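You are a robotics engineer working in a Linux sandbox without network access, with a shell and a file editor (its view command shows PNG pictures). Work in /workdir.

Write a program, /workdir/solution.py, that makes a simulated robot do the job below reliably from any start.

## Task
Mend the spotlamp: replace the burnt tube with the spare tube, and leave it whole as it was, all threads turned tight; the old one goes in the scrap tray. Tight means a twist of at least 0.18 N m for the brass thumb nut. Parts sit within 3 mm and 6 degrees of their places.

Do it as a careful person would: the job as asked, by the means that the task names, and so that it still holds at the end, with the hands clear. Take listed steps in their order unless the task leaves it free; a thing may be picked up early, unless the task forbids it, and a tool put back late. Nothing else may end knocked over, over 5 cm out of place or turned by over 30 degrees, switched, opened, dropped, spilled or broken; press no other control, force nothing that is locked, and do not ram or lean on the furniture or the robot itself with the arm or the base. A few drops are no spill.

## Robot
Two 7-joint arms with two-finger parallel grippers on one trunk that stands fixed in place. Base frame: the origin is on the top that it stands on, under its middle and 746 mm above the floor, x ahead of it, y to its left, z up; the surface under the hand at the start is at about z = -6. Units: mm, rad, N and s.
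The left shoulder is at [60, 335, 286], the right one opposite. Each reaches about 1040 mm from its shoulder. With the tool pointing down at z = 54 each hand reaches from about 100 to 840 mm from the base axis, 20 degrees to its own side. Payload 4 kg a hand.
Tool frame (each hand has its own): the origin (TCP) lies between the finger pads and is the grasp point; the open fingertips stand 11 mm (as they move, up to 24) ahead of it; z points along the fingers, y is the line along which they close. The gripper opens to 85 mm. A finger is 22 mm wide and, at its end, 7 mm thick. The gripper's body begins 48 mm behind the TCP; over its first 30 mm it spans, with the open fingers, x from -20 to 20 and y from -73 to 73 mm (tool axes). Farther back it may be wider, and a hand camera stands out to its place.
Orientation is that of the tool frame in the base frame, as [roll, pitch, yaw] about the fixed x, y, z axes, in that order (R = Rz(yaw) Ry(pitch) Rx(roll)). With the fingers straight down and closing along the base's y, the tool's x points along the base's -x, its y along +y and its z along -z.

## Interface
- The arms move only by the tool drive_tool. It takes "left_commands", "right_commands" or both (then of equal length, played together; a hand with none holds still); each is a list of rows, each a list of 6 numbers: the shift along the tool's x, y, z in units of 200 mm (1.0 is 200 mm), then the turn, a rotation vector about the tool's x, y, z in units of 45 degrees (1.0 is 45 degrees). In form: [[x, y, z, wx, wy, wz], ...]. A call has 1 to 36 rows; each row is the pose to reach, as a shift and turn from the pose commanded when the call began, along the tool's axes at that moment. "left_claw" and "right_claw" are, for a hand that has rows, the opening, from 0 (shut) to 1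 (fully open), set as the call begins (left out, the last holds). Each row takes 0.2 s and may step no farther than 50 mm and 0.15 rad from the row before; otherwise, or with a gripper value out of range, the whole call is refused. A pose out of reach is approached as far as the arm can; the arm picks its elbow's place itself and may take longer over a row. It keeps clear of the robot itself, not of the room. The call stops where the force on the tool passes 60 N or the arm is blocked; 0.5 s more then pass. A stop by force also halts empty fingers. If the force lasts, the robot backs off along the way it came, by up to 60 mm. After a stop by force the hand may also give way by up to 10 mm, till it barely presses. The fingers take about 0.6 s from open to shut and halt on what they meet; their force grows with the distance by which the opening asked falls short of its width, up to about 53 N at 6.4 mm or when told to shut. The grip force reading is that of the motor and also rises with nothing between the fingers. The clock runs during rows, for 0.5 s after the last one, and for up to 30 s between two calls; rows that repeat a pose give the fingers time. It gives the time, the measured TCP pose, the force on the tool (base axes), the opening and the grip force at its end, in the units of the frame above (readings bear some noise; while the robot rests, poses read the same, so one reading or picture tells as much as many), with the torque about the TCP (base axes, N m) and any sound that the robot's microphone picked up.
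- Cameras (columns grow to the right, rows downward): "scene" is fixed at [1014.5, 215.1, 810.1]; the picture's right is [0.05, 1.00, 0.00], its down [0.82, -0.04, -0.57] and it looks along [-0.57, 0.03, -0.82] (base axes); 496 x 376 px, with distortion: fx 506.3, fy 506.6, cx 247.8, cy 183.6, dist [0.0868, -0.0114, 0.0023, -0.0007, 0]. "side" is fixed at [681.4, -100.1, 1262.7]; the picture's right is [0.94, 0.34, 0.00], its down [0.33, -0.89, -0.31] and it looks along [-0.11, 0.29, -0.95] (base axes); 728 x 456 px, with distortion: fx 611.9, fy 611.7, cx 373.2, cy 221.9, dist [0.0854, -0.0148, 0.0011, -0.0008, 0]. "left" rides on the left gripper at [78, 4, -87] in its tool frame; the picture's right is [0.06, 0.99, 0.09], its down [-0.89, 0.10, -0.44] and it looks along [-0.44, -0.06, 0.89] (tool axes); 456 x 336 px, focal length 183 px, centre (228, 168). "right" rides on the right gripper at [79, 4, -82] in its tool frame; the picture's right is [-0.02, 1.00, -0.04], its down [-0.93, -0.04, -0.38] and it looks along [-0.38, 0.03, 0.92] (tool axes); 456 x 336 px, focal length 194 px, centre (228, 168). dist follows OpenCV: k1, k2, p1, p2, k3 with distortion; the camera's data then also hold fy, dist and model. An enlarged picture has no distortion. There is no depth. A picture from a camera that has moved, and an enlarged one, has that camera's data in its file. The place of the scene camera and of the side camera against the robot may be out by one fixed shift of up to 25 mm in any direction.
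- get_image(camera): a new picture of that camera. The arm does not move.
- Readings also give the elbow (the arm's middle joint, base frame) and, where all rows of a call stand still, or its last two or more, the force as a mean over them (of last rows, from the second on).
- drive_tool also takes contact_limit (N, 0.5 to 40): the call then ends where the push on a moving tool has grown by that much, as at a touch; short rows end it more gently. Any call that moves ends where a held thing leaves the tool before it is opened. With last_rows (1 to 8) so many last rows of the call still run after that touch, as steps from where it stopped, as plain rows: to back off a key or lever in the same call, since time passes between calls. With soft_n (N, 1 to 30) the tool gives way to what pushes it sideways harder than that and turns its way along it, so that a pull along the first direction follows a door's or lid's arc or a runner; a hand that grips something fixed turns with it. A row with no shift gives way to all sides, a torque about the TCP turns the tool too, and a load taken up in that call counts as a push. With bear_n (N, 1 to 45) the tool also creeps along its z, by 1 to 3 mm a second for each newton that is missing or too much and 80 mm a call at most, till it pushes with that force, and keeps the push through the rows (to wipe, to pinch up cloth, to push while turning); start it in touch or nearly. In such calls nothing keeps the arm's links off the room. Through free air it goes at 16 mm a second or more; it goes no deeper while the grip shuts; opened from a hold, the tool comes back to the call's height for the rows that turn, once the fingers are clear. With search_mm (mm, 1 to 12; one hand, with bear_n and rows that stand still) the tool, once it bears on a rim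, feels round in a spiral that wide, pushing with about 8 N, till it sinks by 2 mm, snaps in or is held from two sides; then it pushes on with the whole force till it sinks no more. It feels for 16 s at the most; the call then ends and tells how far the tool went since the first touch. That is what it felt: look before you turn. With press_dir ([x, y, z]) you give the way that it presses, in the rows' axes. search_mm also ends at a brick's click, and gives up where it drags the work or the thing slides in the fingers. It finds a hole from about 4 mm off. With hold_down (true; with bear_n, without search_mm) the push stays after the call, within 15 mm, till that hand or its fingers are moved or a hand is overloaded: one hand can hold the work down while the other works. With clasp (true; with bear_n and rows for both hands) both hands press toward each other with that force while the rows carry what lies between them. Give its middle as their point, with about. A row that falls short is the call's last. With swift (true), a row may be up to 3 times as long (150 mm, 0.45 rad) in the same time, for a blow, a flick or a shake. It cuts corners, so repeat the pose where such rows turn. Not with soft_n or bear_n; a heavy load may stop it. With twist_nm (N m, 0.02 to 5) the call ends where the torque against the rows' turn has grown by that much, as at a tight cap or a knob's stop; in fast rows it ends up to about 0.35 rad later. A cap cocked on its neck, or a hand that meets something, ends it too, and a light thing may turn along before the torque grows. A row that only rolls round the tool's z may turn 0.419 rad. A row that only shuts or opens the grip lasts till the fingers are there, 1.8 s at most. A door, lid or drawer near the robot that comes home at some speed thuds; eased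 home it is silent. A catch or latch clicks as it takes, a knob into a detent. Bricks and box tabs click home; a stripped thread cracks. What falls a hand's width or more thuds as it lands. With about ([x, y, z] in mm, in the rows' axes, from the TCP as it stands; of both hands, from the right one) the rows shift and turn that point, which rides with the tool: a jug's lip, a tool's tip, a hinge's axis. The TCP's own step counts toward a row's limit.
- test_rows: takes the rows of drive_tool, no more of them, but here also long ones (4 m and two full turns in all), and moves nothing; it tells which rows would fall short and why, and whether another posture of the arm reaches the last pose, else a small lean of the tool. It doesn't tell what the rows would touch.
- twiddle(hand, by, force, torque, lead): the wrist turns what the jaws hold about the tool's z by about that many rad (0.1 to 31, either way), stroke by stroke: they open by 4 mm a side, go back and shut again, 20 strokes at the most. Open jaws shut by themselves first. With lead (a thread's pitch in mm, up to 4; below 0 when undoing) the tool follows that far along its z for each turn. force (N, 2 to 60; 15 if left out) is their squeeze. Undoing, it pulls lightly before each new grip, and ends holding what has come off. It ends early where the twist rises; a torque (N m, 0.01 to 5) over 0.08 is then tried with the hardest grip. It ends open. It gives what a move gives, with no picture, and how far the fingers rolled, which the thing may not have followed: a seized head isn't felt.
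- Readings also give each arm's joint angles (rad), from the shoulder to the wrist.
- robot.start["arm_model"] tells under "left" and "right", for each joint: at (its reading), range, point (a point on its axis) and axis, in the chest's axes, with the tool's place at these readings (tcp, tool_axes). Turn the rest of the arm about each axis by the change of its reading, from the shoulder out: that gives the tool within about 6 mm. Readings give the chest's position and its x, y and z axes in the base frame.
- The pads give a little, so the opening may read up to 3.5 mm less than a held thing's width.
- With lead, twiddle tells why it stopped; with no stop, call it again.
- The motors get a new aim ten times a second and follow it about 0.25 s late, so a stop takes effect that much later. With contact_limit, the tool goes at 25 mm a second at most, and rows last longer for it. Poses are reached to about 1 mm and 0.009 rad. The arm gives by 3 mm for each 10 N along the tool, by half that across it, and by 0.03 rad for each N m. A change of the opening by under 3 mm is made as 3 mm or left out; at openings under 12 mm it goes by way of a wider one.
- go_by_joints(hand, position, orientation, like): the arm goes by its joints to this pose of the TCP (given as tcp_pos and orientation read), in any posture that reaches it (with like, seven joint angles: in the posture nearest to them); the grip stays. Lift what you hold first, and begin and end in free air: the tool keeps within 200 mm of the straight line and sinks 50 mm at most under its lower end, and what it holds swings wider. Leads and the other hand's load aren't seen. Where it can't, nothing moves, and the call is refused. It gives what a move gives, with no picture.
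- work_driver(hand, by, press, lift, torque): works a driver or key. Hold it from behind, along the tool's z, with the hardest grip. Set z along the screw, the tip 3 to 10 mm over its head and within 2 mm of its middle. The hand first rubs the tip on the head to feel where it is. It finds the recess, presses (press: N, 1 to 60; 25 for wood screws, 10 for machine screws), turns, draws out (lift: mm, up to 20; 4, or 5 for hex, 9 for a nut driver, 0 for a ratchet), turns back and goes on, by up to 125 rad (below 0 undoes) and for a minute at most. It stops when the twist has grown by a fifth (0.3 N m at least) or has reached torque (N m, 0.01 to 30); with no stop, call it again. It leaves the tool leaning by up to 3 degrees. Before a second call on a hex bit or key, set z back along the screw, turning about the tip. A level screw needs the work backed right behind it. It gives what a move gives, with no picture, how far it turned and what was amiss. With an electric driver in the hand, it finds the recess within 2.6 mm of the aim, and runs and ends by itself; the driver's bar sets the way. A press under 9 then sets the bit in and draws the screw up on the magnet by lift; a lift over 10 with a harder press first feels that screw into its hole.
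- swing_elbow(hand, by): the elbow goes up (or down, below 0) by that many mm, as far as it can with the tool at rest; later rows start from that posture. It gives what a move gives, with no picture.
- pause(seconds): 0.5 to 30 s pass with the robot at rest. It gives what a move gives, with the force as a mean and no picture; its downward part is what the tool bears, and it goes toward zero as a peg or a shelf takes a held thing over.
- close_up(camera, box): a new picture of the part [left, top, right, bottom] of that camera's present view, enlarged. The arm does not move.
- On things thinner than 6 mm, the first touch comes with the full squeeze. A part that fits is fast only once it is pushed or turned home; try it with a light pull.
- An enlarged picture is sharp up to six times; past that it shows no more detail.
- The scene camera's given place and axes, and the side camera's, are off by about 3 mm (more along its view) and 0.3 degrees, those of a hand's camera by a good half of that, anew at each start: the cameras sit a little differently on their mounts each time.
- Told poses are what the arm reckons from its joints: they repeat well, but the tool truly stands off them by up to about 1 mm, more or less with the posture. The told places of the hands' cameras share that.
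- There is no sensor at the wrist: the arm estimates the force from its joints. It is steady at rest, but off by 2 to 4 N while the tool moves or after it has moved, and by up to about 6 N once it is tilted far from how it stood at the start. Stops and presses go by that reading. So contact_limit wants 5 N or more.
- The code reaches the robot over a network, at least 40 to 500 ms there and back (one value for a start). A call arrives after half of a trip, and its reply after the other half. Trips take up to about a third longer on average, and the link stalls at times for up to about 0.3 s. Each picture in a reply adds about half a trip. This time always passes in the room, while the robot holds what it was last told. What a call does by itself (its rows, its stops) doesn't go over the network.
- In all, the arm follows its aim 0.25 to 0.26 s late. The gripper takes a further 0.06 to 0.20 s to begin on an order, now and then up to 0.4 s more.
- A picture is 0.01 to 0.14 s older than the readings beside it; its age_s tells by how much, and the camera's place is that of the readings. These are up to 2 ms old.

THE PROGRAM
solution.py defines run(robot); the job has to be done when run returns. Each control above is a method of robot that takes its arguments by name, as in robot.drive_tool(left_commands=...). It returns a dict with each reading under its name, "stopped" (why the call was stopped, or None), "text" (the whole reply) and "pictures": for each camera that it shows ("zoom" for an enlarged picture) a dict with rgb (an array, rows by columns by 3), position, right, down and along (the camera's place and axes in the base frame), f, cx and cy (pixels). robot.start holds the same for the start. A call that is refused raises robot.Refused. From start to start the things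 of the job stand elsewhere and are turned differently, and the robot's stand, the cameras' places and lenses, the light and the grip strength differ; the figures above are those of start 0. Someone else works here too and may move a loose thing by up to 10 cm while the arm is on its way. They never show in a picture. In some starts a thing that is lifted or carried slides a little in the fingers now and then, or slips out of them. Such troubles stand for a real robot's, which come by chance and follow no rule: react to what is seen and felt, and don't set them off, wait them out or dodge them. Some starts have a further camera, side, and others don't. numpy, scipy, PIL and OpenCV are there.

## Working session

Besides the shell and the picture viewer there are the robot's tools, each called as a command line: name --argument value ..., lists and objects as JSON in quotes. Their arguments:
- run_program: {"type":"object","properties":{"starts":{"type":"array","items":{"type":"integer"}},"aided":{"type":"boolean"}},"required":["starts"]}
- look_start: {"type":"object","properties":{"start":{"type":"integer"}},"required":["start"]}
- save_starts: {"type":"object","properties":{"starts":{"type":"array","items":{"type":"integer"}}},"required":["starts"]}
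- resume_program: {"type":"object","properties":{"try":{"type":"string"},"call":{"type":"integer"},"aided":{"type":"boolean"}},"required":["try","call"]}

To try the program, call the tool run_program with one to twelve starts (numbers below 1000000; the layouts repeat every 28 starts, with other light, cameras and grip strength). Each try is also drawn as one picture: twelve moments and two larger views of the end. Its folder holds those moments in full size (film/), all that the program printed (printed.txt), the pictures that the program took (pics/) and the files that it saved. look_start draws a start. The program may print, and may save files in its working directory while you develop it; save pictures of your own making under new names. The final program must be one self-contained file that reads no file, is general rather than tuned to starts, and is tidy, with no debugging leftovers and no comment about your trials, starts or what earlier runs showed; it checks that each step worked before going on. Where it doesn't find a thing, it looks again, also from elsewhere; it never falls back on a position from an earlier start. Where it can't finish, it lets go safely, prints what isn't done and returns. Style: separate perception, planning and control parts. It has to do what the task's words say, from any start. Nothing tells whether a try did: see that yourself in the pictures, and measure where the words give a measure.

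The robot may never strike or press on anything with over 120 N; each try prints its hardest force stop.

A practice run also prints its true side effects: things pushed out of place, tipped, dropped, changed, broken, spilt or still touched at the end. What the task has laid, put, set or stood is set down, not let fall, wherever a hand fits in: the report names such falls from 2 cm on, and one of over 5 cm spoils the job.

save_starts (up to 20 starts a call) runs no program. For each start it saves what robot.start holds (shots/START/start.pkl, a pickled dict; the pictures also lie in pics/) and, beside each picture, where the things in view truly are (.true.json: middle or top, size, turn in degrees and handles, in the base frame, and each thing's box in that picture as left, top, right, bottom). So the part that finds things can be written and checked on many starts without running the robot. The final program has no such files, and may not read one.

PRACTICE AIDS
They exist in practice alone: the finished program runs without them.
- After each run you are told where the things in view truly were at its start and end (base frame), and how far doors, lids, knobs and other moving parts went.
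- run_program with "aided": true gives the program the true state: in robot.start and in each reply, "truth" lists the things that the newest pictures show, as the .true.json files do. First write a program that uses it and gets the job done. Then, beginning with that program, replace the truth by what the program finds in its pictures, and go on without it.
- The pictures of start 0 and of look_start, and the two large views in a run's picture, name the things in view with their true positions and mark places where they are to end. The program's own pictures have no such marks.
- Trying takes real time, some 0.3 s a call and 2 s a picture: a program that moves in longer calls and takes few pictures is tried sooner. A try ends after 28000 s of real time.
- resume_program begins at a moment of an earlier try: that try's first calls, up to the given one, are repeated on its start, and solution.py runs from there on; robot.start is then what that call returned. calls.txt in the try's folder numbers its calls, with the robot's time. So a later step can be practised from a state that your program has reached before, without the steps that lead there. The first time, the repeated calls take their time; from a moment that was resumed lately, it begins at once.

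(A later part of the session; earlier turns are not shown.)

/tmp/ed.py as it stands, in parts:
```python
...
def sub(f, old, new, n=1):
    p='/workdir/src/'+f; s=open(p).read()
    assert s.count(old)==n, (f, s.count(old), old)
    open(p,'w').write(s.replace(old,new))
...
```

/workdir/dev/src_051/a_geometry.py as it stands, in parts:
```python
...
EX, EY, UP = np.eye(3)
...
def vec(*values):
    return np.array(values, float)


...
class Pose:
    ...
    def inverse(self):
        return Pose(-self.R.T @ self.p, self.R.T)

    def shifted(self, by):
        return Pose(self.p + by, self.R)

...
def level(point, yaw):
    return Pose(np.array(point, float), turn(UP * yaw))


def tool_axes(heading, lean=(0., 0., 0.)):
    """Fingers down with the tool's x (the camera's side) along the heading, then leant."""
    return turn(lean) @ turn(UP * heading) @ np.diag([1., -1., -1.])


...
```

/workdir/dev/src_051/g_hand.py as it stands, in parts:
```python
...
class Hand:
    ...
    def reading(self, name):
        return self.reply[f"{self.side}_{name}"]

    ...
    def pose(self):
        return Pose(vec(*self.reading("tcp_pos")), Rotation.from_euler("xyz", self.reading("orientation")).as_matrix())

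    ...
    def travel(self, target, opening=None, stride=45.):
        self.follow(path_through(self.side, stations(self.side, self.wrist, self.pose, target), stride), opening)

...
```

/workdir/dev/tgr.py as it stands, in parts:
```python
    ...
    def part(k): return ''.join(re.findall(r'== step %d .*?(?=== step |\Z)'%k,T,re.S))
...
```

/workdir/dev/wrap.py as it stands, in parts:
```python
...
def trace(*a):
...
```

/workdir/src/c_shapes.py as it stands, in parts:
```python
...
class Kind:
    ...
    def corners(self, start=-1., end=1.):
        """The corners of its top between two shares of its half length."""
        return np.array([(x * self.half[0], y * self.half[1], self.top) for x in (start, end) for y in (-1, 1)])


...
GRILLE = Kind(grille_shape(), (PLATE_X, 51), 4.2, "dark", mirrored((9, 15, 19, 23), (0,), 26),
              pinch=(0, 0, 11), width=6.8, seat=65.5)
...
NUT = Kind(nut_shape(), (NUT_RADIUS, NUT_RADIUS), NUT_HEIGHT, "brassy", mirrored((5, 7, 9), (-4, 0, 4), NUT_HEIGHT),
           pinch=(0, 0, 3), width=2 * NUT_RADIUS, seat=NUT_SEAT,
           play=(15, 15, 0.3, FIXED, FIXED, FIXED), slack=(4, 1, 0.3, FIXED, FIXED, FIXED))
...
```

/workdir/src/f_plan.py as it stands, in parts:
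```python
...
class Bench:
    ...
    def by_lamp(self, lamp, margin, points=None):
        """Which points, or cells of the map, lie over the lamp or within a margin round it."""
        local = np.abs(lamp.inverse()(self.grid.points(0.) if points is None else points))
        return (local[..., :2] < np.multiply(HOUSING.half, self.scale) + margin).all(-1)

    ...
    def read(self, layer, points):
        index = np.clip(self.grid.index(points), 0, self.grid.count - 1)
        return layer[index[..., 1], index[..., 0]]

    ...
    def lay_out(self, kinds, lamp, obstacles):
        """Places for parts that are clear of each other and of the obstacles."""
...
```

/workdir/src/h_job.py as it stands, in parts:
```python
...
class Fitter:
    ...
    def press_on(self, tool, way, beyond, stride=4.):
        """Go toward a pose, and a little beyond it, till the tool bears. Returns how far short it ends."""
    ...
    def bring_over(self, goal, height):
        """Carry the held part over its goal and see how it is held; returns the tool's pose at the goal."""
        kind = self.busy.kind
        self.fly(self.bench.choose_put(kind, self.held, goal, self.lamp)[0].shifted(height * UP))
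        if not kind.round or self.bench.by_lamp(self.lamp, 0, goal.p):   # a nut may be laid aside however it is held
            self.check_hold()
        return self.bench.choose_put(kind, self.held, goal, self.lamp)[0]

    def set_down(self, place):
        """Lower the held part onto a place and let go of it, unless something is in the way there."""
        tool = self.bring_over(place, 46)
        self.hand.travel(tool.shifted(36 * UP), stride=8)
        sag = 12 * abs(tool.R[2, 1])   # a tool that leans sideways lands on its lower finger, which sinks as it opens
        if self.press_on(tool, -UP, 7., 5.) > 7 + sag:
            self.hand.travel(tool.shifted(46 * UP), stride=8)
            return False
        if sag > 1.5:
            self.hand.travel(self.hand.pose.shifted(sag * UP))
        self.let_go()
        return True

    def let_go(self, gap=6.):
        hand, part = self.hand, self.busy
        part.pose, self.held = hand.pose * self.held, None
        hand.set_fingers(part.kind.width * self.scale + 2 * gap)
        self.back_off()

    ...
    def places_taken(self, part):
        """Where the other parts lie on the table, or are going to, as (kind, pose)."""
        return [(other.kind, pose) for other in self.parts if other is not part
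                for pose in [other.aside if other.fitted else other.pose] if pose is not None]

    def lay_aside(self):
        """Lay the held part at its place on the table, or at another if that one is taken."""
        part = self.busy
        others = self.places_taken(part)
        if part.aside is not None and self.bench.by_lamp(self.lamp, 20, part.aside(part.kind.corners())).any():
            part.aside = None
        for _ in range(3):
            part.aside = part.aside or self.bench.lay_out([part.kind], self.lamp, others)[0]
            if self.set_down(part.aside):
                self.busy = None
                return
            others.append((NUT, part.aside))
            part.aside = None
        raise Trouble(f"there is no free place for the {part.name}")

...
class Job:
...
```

View /workdir/runs/054_start129/film.png

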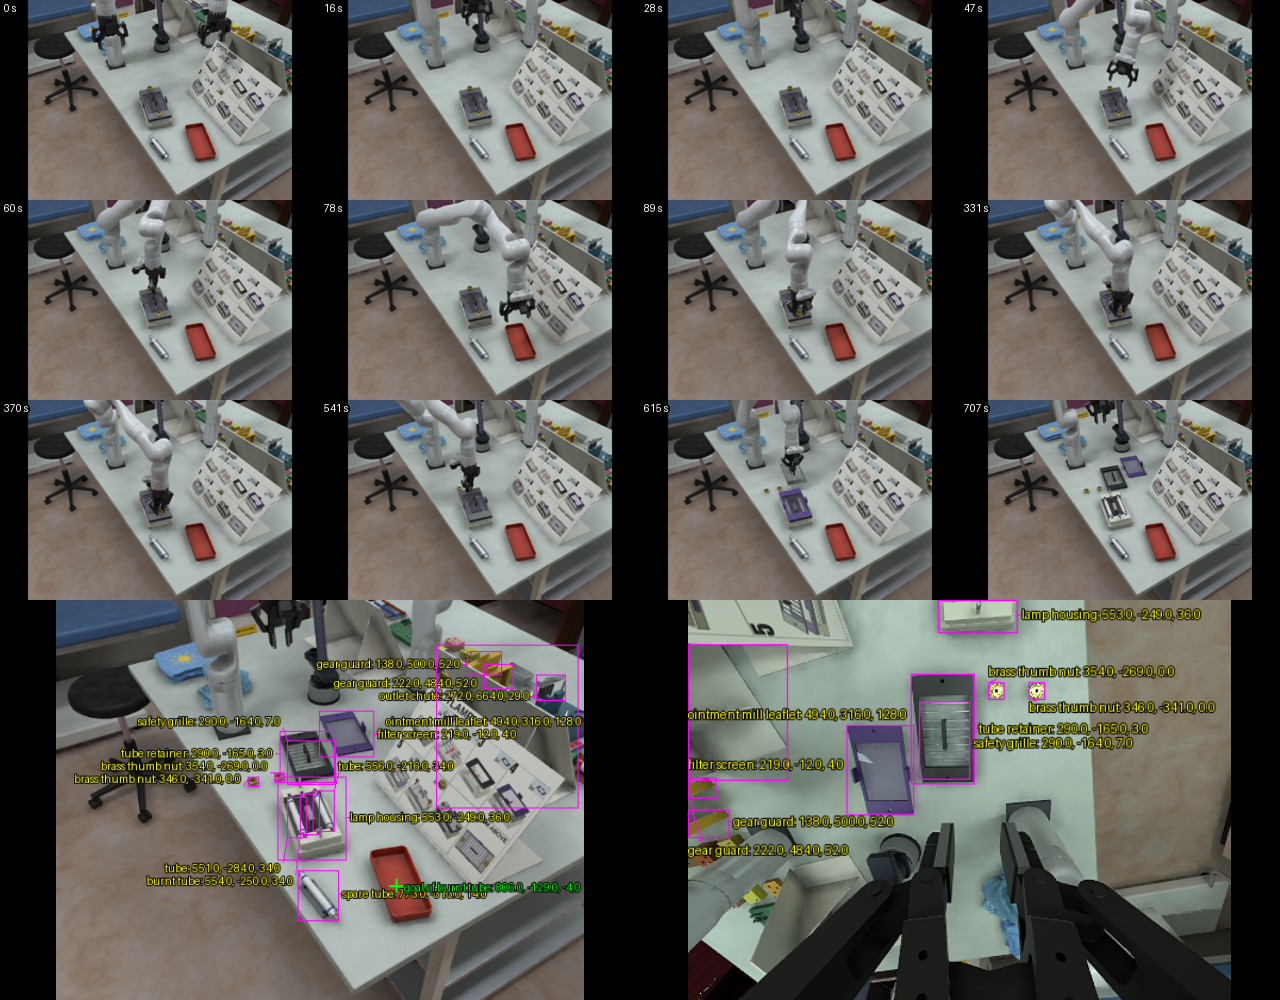

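```bash
cd /workdir && cat dev/build.py; ls dev; cat dev/x_drop.py
```

```text
"""build.py final | dev [last_step] | resume RUN STEP [last_step] [extra.py]"""
import sys,glob,base64,re
src=''.join(open(f).read() for f in sorted(glob.glob('/workdir/src/*.py')))
a=sys.argv[1:];ex=open(a.pop()).read() if a[-1].endswith('.py') else ''
if a[0]=='final': src=''.join(l for l in src.splitlines(True) if '# DEV' not in l)
else:
    res=None;last=a[1:]
    if a[0]=='resume':
        f,=glob.glob(f'/workdir/runs/{a[1]}/state_{a[2]}_*.bin');n=int(f.split('_')[-1][:-4]);last=a[3:]
        res=(int(a[2]),n,base64.b64encode(open(f,'rb').read()).decode());print('resume runs/%s at call'%a[1],n)
    src+=open('/workdir/dev/wrap.py').read()+f'\n_RESUME={res!r}\n_LAST={int(last[0]) if last else None}\n'+ex
compile(src,'solution.py','exec');open('/workdir/solution.py','w').write(src)
base.py
build.py
c.sh
cal.pkl
cast.py
col.pkl
ed.py
geo.py
lg.sh
lib.py
lib2.py
maps.py
marg.py
mkwide.py
mont.py
nuts.py
ortho.py
pix.py
solution_051.py
src_037
src_038
src_039
src_041
src_051
summ.py
summ2.py
t1.py
t104.py
t2.py
t3.py
tblue.py
tcal.py
tcal2.py
tcal3.py
tcol.py
tcol2.py
tgold.py
tgr.py
tinv.py
tpost.py
ttouch.py
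tw.sh
twide.py
twide2.py
watch.py
watch2.py
watch3.py
wide.pkl
wr.sh
wrap.py
x_drop.py
x_lost.py
x_nutdrop.py
x_topple.py
x_tw.py

_lift = Fitter.lift; _DONE = set(); _RNG = []
def _dlift(self, part, held):
    key = (part.name, part.fitted)
    _lift(self, part, held)
    if not _RNG: _RNG.append(np.random.default_rng(int(abs(sum(self.hand.robot.start['left_tcp_pos'])) * 10 + self.scale * 1e4)))
    if key not in _DONE:
        _DONE.add(key)
        if _RNG[0].random() < (0.5 if part.kind.tubular else 0.3 if part.kind is NUT else 0.2):
            h = _RNG[0].uniform(1, 35); trace('DROP', key, h); print('DROP', key, round(h))
            self.hand.travel(self.hand.pose.shifted(h * UP))
            self.hand.drive([Pose(-UP * z, np.eye(3)) for z in (3, 10, 25)], self.hand.opening + 9)
            self.hand.set_fingers(0)
            raise Trouble('x')
Fitter.lift = _dlift
```

```bash
cd /workdir && cat src/g_hand.py
```

```text
# ======================================================================================
# Control: one arm with its gripper and camera
# ======================================================================================

TOUCH = 6.5   # N: a push that counts as a touch
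GIVE = 0.3    # mm per N along the tool
WIDE_OPEN = 85.
STILL = Pose(np.zeros(3), np.eye(3))


class Hand:
    def __init__(self, robot, side):
        self.robot, self.side, self.reply = robot, side, robot.start
        self.sense = -1 if side == "left" else 1   # the way that its first and last joints count
        self.mount, self.light = np.zeros(6), None
        self.lens = robot.start["pictures"].get(side) or robot.get_image(camera=side)["pictures"][side]
        first = View(self.lens)
        self.camera = self.pose.inverse() * Pose(first.eye, first.axes)
        edge = self.pose.R.T @ first.ray((first.centre[0], 0))
        self.foresight = edge[0] / edge[2]   # how far the camera sees ahead of itself, as a share of the distance

    def reading(self, name):
        return self.reply[f"{self.side}_{name}"]

    @property
    def pose(self):
        return Pose(vec(*self.reading("tcp_pos")), Rotation.from_euler("xyz", self.reading("orientation")).as_matrix())

    @property
    def heading(self):
        return heading_and_lean(self.pose.R)[0]

    @property
    def opening(self):
        return self.reading("grip_width")

    @property
    def wrist(self):
        return self.sense * self.reading("joint angles")[6]

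    @property
    def shoulder(self):
        return self.sense * self.reading("joint angles")[0]

    @property
    def twist(self):
        """The torque that resists a clockwise turn of the upright tool."""
        return self.reading("wrist_torque")[2]

    @property
    def contorted(self):
        """Whether the shoulder faces away from the hand, where it soon meets its stop."""
        return abs(wrap(self.shoulder - azimuth(self.side, self.pose.p))) > 1.4

    def straighten(self):
        """Bring the arm into its plain posture, the elbow up, with the tool a little higher."""
        first, last = self.sense * azimuth(self.side, self.pose.p), self.sense * wrist_angle(self.side, self.pose)
        plain = vec(first, 0.3, 0, 1.3, 0, 1.5, last)
        self.reply = self.robot.go_by_joints(hand=self.side, position=(self.pose.p + 50 * UP).tolist(),
                                             orientation=self.reading("orientation"), like=plain.tolist())

    def drive(self, steps, opening=None, **options):
        """Play poses that are given from the present aim. Returns why it stopped, if it did."""
        rows = [[float(x) for x in (*step.p / 200, *turn_of(step.R) / (np.pi / 4))] for step in steps]
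        options[f"{self.side}_commands"] = rows
        if opening is not None:
            options[f"{self.side}_claw"] = float(np.clip(opening / WIDE_OPEN, 0, 1))
        self.reply = self.robot.drive_tool(**options)
        return self.reply["stopped"]

    def follow(self, path, opening=None):
        """Go along poses through free air."""
        for poses in (path, path[-1:]):
            self._play(poses, opening)
            if norm(self.reading("wrist_force")) > 2 * TOUCH:
                raise Trouble("the hand has met something")
            if norm(self.pose.p - path[-1].p) < 8:
                return
        raise Trouble("the arm does not reach that far")

    def _play(self, path, opening):
        poses = [self.pose]
        for pose in path:
            last = poses[-1]
            step = last.inverse() * pose
            count = int(max(norm(step.p) / 48, norm(turn_of(step.R)) / 0.145)) + 1
            poses += [last * step.part_way((k + 1) / count) for k in range(count)]
        while len(poses) > 1:
            steps = [poses[0].inverse() * pose for pose in poses[1:37]]
            steps = list(takewhile(lambda s: norm(turn_of(s.R)) < 3, steps))
            stopped = self.drive(steps, opening)
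            if stopped:
                raise Trouble(stopped)
            poses = poses[len(steps):]

    def travel(self, target, opening=None, stride=45.):
        self.follow(path_through(self.side, stations(self.side, self.wrist, self.pose, target), stride), opening)

    def trim(self, target, points, tolerance, tries=10):
        """Nudge the tool till these points of it stand over their places at the target pose."""
        target = lean_into_reach(self.side, target)
        for attempt in range(tries):
            error = target(points) - self.pose(points)
            if norm(error[:, :2], axis=1).max() < tolerance * (1 + attempt / tries) and abs(error[:, 2].mean()) < 1:
                return
            stopped = self.drive([(self.pose.inverse() * target).part_way(0.7)] * 2)
            if stopped:
                raise Trouble(stopped)

    def slide(self, direction, legs, limit=TOUCH):
        """Go straight by (distance, stride) legs, or till the tool meets something: then tell why."""
        marks, gone, start = [], 0., self.pose
        for distance, stride in legs:
            if distance > 0:
                marks += list(gone + np.linspace(0, distance, int(distance / stride) + 2)[1:])
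                gone += distance
        poses = [start] + [lean_into_reach(self.side, start.shifted(mark * direction), reach=FULL_REACH + 2)
                           for mark in marks]
        for first in range(0, len(marks), 36):
            steps = [poses[first].inverse() * pose for pose in poses[first + 1:first + 37]]
            stopped = self.drive(steps, contact_limit=limit)
            if stopped:
                return stopped
        return None

    def set_fingers(self, opening):
        self.drive([STILL] * 3, opening)

    def ease(self):
        """Open the fingers a little, and take back the push with which the upright tool bears down."""
        self.drive([Pose(-GIVE * max(self.reading("wrist_force")[2], 0) * UP, np.eye(3))] * 3, self.opening + 10)

    def roll(self, by, stride=0.14):
        """Turn about the tool's z by less than a half turn, following a nut's thread."""
        angles = np.linspace(0, by, int(abs(by) / stride) + 2)[1:]
        self.drive([Pose(UP * PITCH * angle / (2 * np.pi), turn(UP * angle)) for angle in angles])

    def twiddle(self, by, torque):
        """Turn a nut by finger strokes; returns why that ended early, if it did, and how far they turned."""
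        self.reply = self.robot.twiddle(hand=self.side, by=by, force=50., torque=torque,
                                        lead=float(np.copysign(PITCH, by)))
        return self.reply["stopped"] or "", self.reply.get("fingers rolled", 0.)

    def look(self, points=None, margin=10.):
        """A picture from the hand's camera, enlarged onto the points if there are any."""
        if points is None:
            picture = self.robot.get_image(camera=self.side)["pictures"][self.side]
        else:
            camera = self.pose * self.camera
            whole = View(dict(self.lens, position=camera.p, right=camera.R[:, 0], down=camera.R[:, 1],
                              along=camera.R[:, 2]), self.mount)
            picture = self._enlarge(whole.box_round(points, margin))
        return View(picture, self.mount, self.pose, self.opening, self.light)

    def look_wide(self):
        """All that the camera sees, twice as fine as a plain picture: put together from its quarters."""
        rows, columns = (size // 2 for size in np.shape(self.lens["rgb"])[:2])
        tiles = [[self._enlarge([x, y, x + columns, y + rows]) for x in (0, columns)] for y in (0, rows)]
        rgb = np.vstack([np.hstack([tile["rgb"] for tile in row]) for row in tiles])
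        return View(dict(tiles[0][0], rgb=rgb), self.mount, self.pose, self.opening, self.light)

    def look_in_depth(self):
        """Two plain pictures from places a little apart."""
        first = self.look()
        self.travel(self.pose.shifted(-35 * towards(azimuth(self.side, self.pose.p))))
        return first, self.look()

    def _enlarge(self, box):
        return self.robot.close_up(camera=self.side, box=box)["pictures"]["zoom"]

    def viewpoint(self, point, distance, heading, lean=(0., 0., 0.), slant=0.25):
        """The tool's pose that has the point this far under the camera, and `slant` of that behind it."""
        R = tool_axes(heading, lean)
        tool = Pose(point - R @ (self.camera.p + vec(-slant, 0, 1) * distance), R)
        return lean_into_reach(self.side, tool, point, EASY_REACH)
```

```bash
cd /workdir && cat dev/wrap.py && cat > /tmp/e.py <<'EOF'
exec(open('/workdir/dev/ed.py').read())
sub('h_job.py','''        tool = self.bring_over(place, 46)
        self.hand.travel(tool.shifted(36 * UP), stride=8)
        sag = 12 * abs(tool.R[2, 1])   # a tool that leans sideways lands on its lower finger, which sinks as it opens
        if self.press_on(tool, -UP, 7., 5.) > 7 + sag:
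            self.hand.travel(tool.shifted(46 * UP), stride=8)
            return False
        if sag > 1.5:
            self.hand.travel(self.hand.pose.shifted(sag * UP))
        self.let_go()
        return True
''','''        for _ in range(2):   # an early touch may also mean that it has slid in the fingers since the last look
            tool = self.bring_over(place, 46)
            self.hand.travel(tool.shifted(36 * UP), stride=8)
            sag = 12 * abs(tool.R[2, 1])   # a leaning tool lands on its lower finger, which sinks as it opens
            if self.press_on(tool, -UP, 7., 5.) <= 7 + sag:
                if sag > 1.5:
                    self.hand.travel(self.hand.pose.shifted(sag * UP))
                self.let_go()
                return True
            self.hand.travel(tool.shifted(46 * UP), stride=8)
        return False
''')
sub('h_job.py','''        part = self.busy
        others = self.places_taken(part)
        if part.aside is not None and self.bench.by_lamp(self.lamp, 20, part.aside(part.kind.corners())).any():
            part.aside = None
        for _ in range(3):
            part.aside = part.aside or self.bench.lay_out([part.kind], self.lamp, others)[0]
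            if self.set_down(part.aside):
                self.busy = None
                return
            others.append((NUT, part.aside))
            part.aside = None
''','''        part = self.busy
        place, others = part.aside, self.places_taken(part)
        if place is not None and self.bench.by_lamp(self.lamp, 20, place(part.kind.corners())).any():
            place = None
        for _ in range(3):
            place = place or self.bench.lay_out([part.kind], self.lamp, others)[0]
            if self.set_down(place):
                part.aside, self.busy = place, None
                return
            others.append((NUT, place))
            place = None
''')
EOF
python3 /tmp/e.py; grep -n "slid in the fingers since\|part.aside, self.busy" src/h_job.py
```

```text
# ---------------- DEV WRAPPER
import pickle, base64, zlib, io, traceback, time
np.set_printoptions(precision=2, suppress=True, linewidth=250)
_LOG = open('log.txt', 'w'); _FITS = []; _N = [0]; _TRUTH = []
_KINDS = dict(RETAINER=RETAINER, SCREEN=SCREEN, GRILLE=GRILLE, SPARE=SPARE, BURNT=BURNT, NUT=NUT, TRAY=TRAY)
_TN = dict(RETAINER='tube retainer', SCREEN='filter screen', GRILLE='safety grille', SPARE='spare tube', BURNT='burnt tube', NUT='brass thumb nut', TRAY='scrap tray')
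def _nm(o): return next((k for k, v in globals().items() if v is o and k.isupper()), '?')
def _f(x): return '%.3f' % x if isinstance(x, (float, np.floating)) else str(x).replace('\n', '')
def trace(*a):
    if len(a) == 6 and isinstance(a[3], Fit):
        tag, kind, guess, fit, share, views = a; n = _nm(kind)
        T = [t for t in _TRUTH if t['name'] == _TN.get(n.split('_')[-1], 'lamp housing')]
        t = min(T, key=lambda t: apart(np.array(t['centre']), fit.pose.p), default=None)
        _FITS.append((_N[0], tag, n, (guess.p, guess.R), (fit.pose.p, fit.pose.R), fit.scale, [(getattr(v, 'call', -1), v.mount, v.tool and (v.tool.p, v.tool.R), v.opening, v.light) for v in views]))
        a = ('#%d' % (len(_FITS) - 1), tag, n, fit.pose.p, 'yaw %.1f tilt %.1f' % (np.degrees(fit.pose.yaw), np.degrees(fit.pose.tilt)), 'd', guess.R.T @ (fit.pose.p - guess.p), 'sup %.2f col %.2f' % (fit.support, share), t and ('TRUE', t['centre'], t['yaw'], t['tilt'], t['foot_top_z'][0]))
        if tag == 'watch':
            H = [t for t in _TRUTH if t['name'] in ('lamp housing', 'safety grille')]; Q = sorted((t for t in _TRUTH if t['name'] == 'brass thumb nut'), key=lambda t: apart(np.array(t['centre']), views[0].tool.p))
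            if H and Q: a += ('REL %.0f' % ((Q[0]['yaw'] - H[0]['yaw'] + 180) % 360 - 180),)
    print('  *', *map(_f, a), file=_LOG, flush=True)
_vi = View.__init__
def _vinit(self, *a, **k): _vi(self, *a, **k); self.call = _N[0]
View.__init__ = _vinit
class _Proxy:
    def __init__(s, r): s._r = r; s.start = r.start; s.Refused = r.Refused
    def __getattr__(s, name):
        def call(**k):
            r = getattr(s._r, name)(**k); _N[0] += 1
            if r.get('truth'): _TRUTH[:] = r['truth']
            r.pop('truth', None)
            for c, p in r.get('pictures', {}).items(): _PICS[_N[0]] = dict(p, rgb=cv2.imencode('.jpg', np.asarray(p['rgb'])[:, :, ::-1], [cv2.IMWRITE_JPEG_QUALITY, 97, cv2.IMWRITE_JPEG_SAMPLING_FACTOR, cv2.IMWRITE_JPEG_SAMPLING_FACTOR_444])[1])
            if 'left_tcp_pos' in r and name not in ('get_image', 'close_up'):
                h = k.get('hand') or ('left' if 'left_commands' in k else 'right' if 'right_commands' in k else _SIDE[0]); _SIDE[0] = h
                hd, le = heading_and_lean(Rotation.from_euler('xyz', r[h + '_orientation']).as_matrix())
                ex = [x[:150] for x in r['text'].split('\n') if not x.startswith(('left_', 'right_', 'chest', 'time_s', 'left joints', 'right joints', 'stopped', 'strokes'))]
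                o = {a[:6]: (round(b, 2) if isinstance(b, float) else b) for a, b in k.items() if 'commands' not in a and a != 'hand'}
                print(_N[0], name[:5], h[0], len(k.get(h + '_commands', [])), o or '', 't', r['time_s'], r[h + '_tcp_pos'], 'h%.1f' % np.degrees(hd), np.degrees(le[:2]).round(1), 'F', r[h + '_wrist_force'], 'Tz', r[h + '_wrist_torque'][2], 'w', r[h + '_grip_width'], 'g', r[h + '_grasp_force'], 'j', r[h + '_joint angles'][6], 'j1 %.1f e%.0f' % (r[h + '_joint angles'][0] + azimuth(h, vec(*r[h + '_tcp_pos'])), r[h + '_elbow'][2]), ('STOP ' + r['stopped'][:130].replace('the force on the tool changed by as much as was asked', 'touch').split('; the commanded')[0]) if r['stopped'] else '', ex or '', file=_LOG, flush=True)
            return r
        return call
_PICS = {}; _SIDE = ['left']
class _P(pickle.Pickler):
    def persistent_id(s, o):
        if isinstance(o, _Proxy): return 'robot'
        if isinstance(o, (Kind, Shape)): return _nm(o)
        if isinstance(o, type) and globals().get(o.__name__) is o and o.__module__ == Job.__module__: return o.__name__
def _dump(job):
    b = io.BytesIO(); _P(b).dump({k: v for k, v in job.__dict__.items() if k != 'mishaps'}); return zlib.compress(b.getvalue())
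def _undump(data, robot):
    class U(pickle.Unpickler):
        def persistent_load(s, i): return robot if i == 'robot' else globals()[i]
    return U(io.BytesIO(zlib.decompress(data))).load()
_run, _steps = run, Job.steps
def _dev_steps(job):
    first = 0
    if _RESUME:
        first, _N[0], data = _RESUME; job.__dict__.update(_undump(base64.b64decode(data), job.robot)); job.fitter.hand.reply = job.robot.start
    out = []
    for i, st in list(enumerate(_steps(job)))[first:_LAST]:
        k = next(j for j, x in enumerate(st) if callable(x))
        def f(*a, i=i, g=st[k]):
            if i: open('state_%d_%d.bin' % (i, _N[0]), 'wb').write(_dump(job))
            print('== step', i, g.__name__, [getattr(x, 'name', x) for x in a], 'call', _N[0], file=_LOG, flush=True)
            return g(*a)
        out.append((*st[:k], f, *st[k + 1:]))
    _JOB.append(job)
    return out
Job.steps = _dev_steps; _JOB = []
def run(robot):
    t0 = time.time()
    try:
        _run(_Proxy(robot))
        if 'extra' in globals(): extra(_JOB[0])
    except Exception: print(traceback.format_exc()[-700:]); print(traceback.format_exc(), file=_LOG, flush=True)
    finally: pickle.dump((_FITS, _PICS), open('fits.pkl', 'wb')); print('real %.0f s cpu %.0f' % (time.time() - t0, time.process_time()), file=_LOG, flush=True)
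360:        for _ in range(2):   # an early touch may also mean that it has slid in the fingers since the last look
395:                part.aside, self.busy = place, None
```

```bash
cd /workdir && cat > dev/x_129.py <<'EOF'

_lo = Job.lift_off
def _lift_off(self, plate):
    f = self.fitter
    if plate is self.retainer and plate.fitted:
        plate.aside = level((289.35, -164.49, f.table + GRILLE.top * f.scale), np.radians(-5.2))
        self.grille.pose = level((289.35, -164.49, f.table), np.radians(-5.2))
        plate.fitted, f.busy = False, plate
        tool = Pose(vec(284.9, -215.3, 67.8), tool_axes(np.radians(-4.7), np.radians([0, -0.2, 0])))
        f.held = tool.inverse() * level((288.99, -164.15, 42.64), np.radians(-4.6))
        trace("joints", f.hand.reading("joint angles"))
        return f.lay_aside()
    return _lo(self, plate)
_lift_off.__name__ = 'lift_off'
Job.lift_off = _lift_off
EOF
python3 dev/build.py resume 054_start129 5 dev/x_129.py
```

```text
resume runs/054_start129 at call 143
```

resume_program --try "runs/054_start129" --call 164 --aided true

```text
start 129: the program ran to its end; ended at 1617 s after 264 calls; force stops 0; side effects: none; picture: runs/055_start129/film.png
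truly, at the start (base frame, mm): lamp housing middle [550.0, -249.0, 36.0], turned -5.0 degrees; tube middle [547.0, -283.0, 34.0], turned -5.0 degrees; spare tube middle [773.0, -313.0, 14.0], turned 12.0 degrees; tube middle [553.0, -216.0, 34.0], turned -5.0 degrees; tube retainer middle [550.0, -249.0, 50.0], turned -5.0 degrees; filter screen middle [550.0, -249.0, 68.0], turned -5.0 degrees; safety grille middle [550.0, -249.0, 77.0], turned -5.0 degrees; brass thumb nut middle [458.0, -241.0, 77.0], turned 11.0 degrees; brass thumb nut middle [642.0, -258.0, 75.0], turned -5.0 degrees; burnt tube middle [550.0, -249.0, 34.0], turned -5.0 degrees; scrap top [806.0, -129.0, -4.0], turned 81.0 degrees; spotlamp leaflet middle [656.0, 96.0, 128.0], turned 6.0 degrees; ointment mill leaflet middle [494.0, 316.0, 128.0], turned -170.0 degrees
truly, at the end (base frame, mm): lamp housing middle [550.0, -250.0, 36.0], turned -5.0 degrees; tube middle [548.0, -285.0, 34.0], turned -5.0 degrees; spare tube middle [552.0, -251.0, 34.0], turned -5.0 degrees; tube middle [555.0, -217.0, 34.0], turned -5.0 degrees; tube retainer middle [551.0, -251.0, 50.0], turned -6.0 degrees; filter screen middle [551.0, -250.0, 68.0], turned -6.0 degrees; safety grille middle [550.0, -250.0, 77.0], turned -6.0 degrees; brass thumb nut middle [458.0, -242.0, 75.0], turned -103.0 degrees; brass thumb nut middle [643.0, -259.0, 75.0], turned -74.0 degrees; burnt tube middle [806.0, -129.0, 4.0], turned -10.0 degrees; scrap top [806.0, -129.0, -4.0], turned 81.0 degrees; gear guard middle [222.0, 484.0, 52.0], turned -166.0 degrees; gear guard middle [138.0, 500.0, 52.0], turned 15.0 degrees; clamp bar middle [267.0, 506.0, 3.0], turned -164.0 degrees; clamp bar middle [328.0, 531.0, 3.0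], turned -170.0 degrees; outlet chute middle [272.0, 664.0, 29.0], turned -80.0 degrees
The spotlamp is mended.
```

```bash
cd /workdir && head -14 runs/055_start129/log.txt | cut -c1-220; grep -c SETBACK runs/055_start129/log.txt
```

```text
== step 5 lift_off ['tube retainer'] call 143
  * joints [0.309, 0.387, -0.185, 2.456, 0.216, 0.302, -0.777]
144 drive r 3  t 683.6 [284.6, -215.4, 67.9] h-5.2 [ 0.  -0.1] F [1.7, 0.1, -2.6] Tz -0.11 w 8.8 g 79.1 j -0.791 j1 0.8 e676  
  * #0 recognise RETAINER [ 288.7  -164.39   35.97] yaw -5.1 tilt 1.7 d [-0.4  -0.15 -6.79] sup 0.98 col 0.96 ('TRUE', [289.0, -164.0, 41.0], -5.0, 1, 33.0)
  * held [-0.42  0.15  6.79] [-1.33 -1.03 -0.04]
147 drive r 3  t 685.5 [284.8, -216.3, 63.6] h-5.7 [ 1.3 -1.3] F [0.5, -1.8, -1.6] Tz -0.1 w 8.8 g 78.5 j -0.787 j1 0.8 e675  
148 drive r 21 {'contac': 6.5} t 689.2 [285.0, -215.7, 29.2] h-5.6 [ 0.9 -1.3] F [3.0, -1.1, 1.3] Tz -0.05 w 8.8 g 78.2 j -0.815 j1 0.9 e651 STOP stopped in row 15 (right hand): touch 
  * short 1.626 [0.52 0.45]
149 drive r 3 {'right_': 0.25} t 690.7 [285.2, -215.8, 29.2] h-5.6 [ 0.7 -0.6] F [3.0, -1.3, -1.3] Tz 0.04 w 20.8 g 0.2 j -0.813 j1 0.9 e650  
150 drive r 6  t 692.6 [284.6, -215.8, 59.1] h-5.6 [ 0.7 -0.6] F [3.6, -0.3, -2.8] Tz -0.21 w 20.8 g 0.0 j -0.785 j1 0.8 e671  
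== step 6 scrap_burnt [] call 150
151 drive r 11 {'right_': 1.0} t 695.6 [541.3, -253.6, 136.8] h-3.8 [ 0.2 -0.1] F [-0.6, -0.4, -0.8] Tz -0.01 w 85.2 g 0.1 j -0.328 j1 0.2 e633  
  * #1 recognise HOUSING [ 552.91 -249.35   -7.84] yaw -3.8 tilt 0.0 d [-0.42  0.18 -0.17] sup 0.92 col 0.98 ('TRUE', [553.0, -249.0, 36.0], -4.0, 0, -8.0)
154 drive r 7 {'right_': 0.26} t 698.4 [541.0, -248.0, 85.4] h-3.4 [ -0.8 -13.9] F [2.7, 0.2, -1.4] Tz 0.1 w 21.6 g 0.0 j -0.499 j1 0.3 e638  
0
```

```bash
cd /workdir && python3 dev/build.py final && awk 'length>120' solution.py | head; grep -n "trace\|DEV" solution.py | head; python3 -c "import solution" && rm -f log.txt && python3 -m pyflakes solution.py 2>&1 | head; rm -rf dev/src_056; cp -r src dev/src_056; cp solution.py dev/solution_056.py; wc -l solution.py
```

```text
python3.13: No module named pyflakes
2146 solution.py
```

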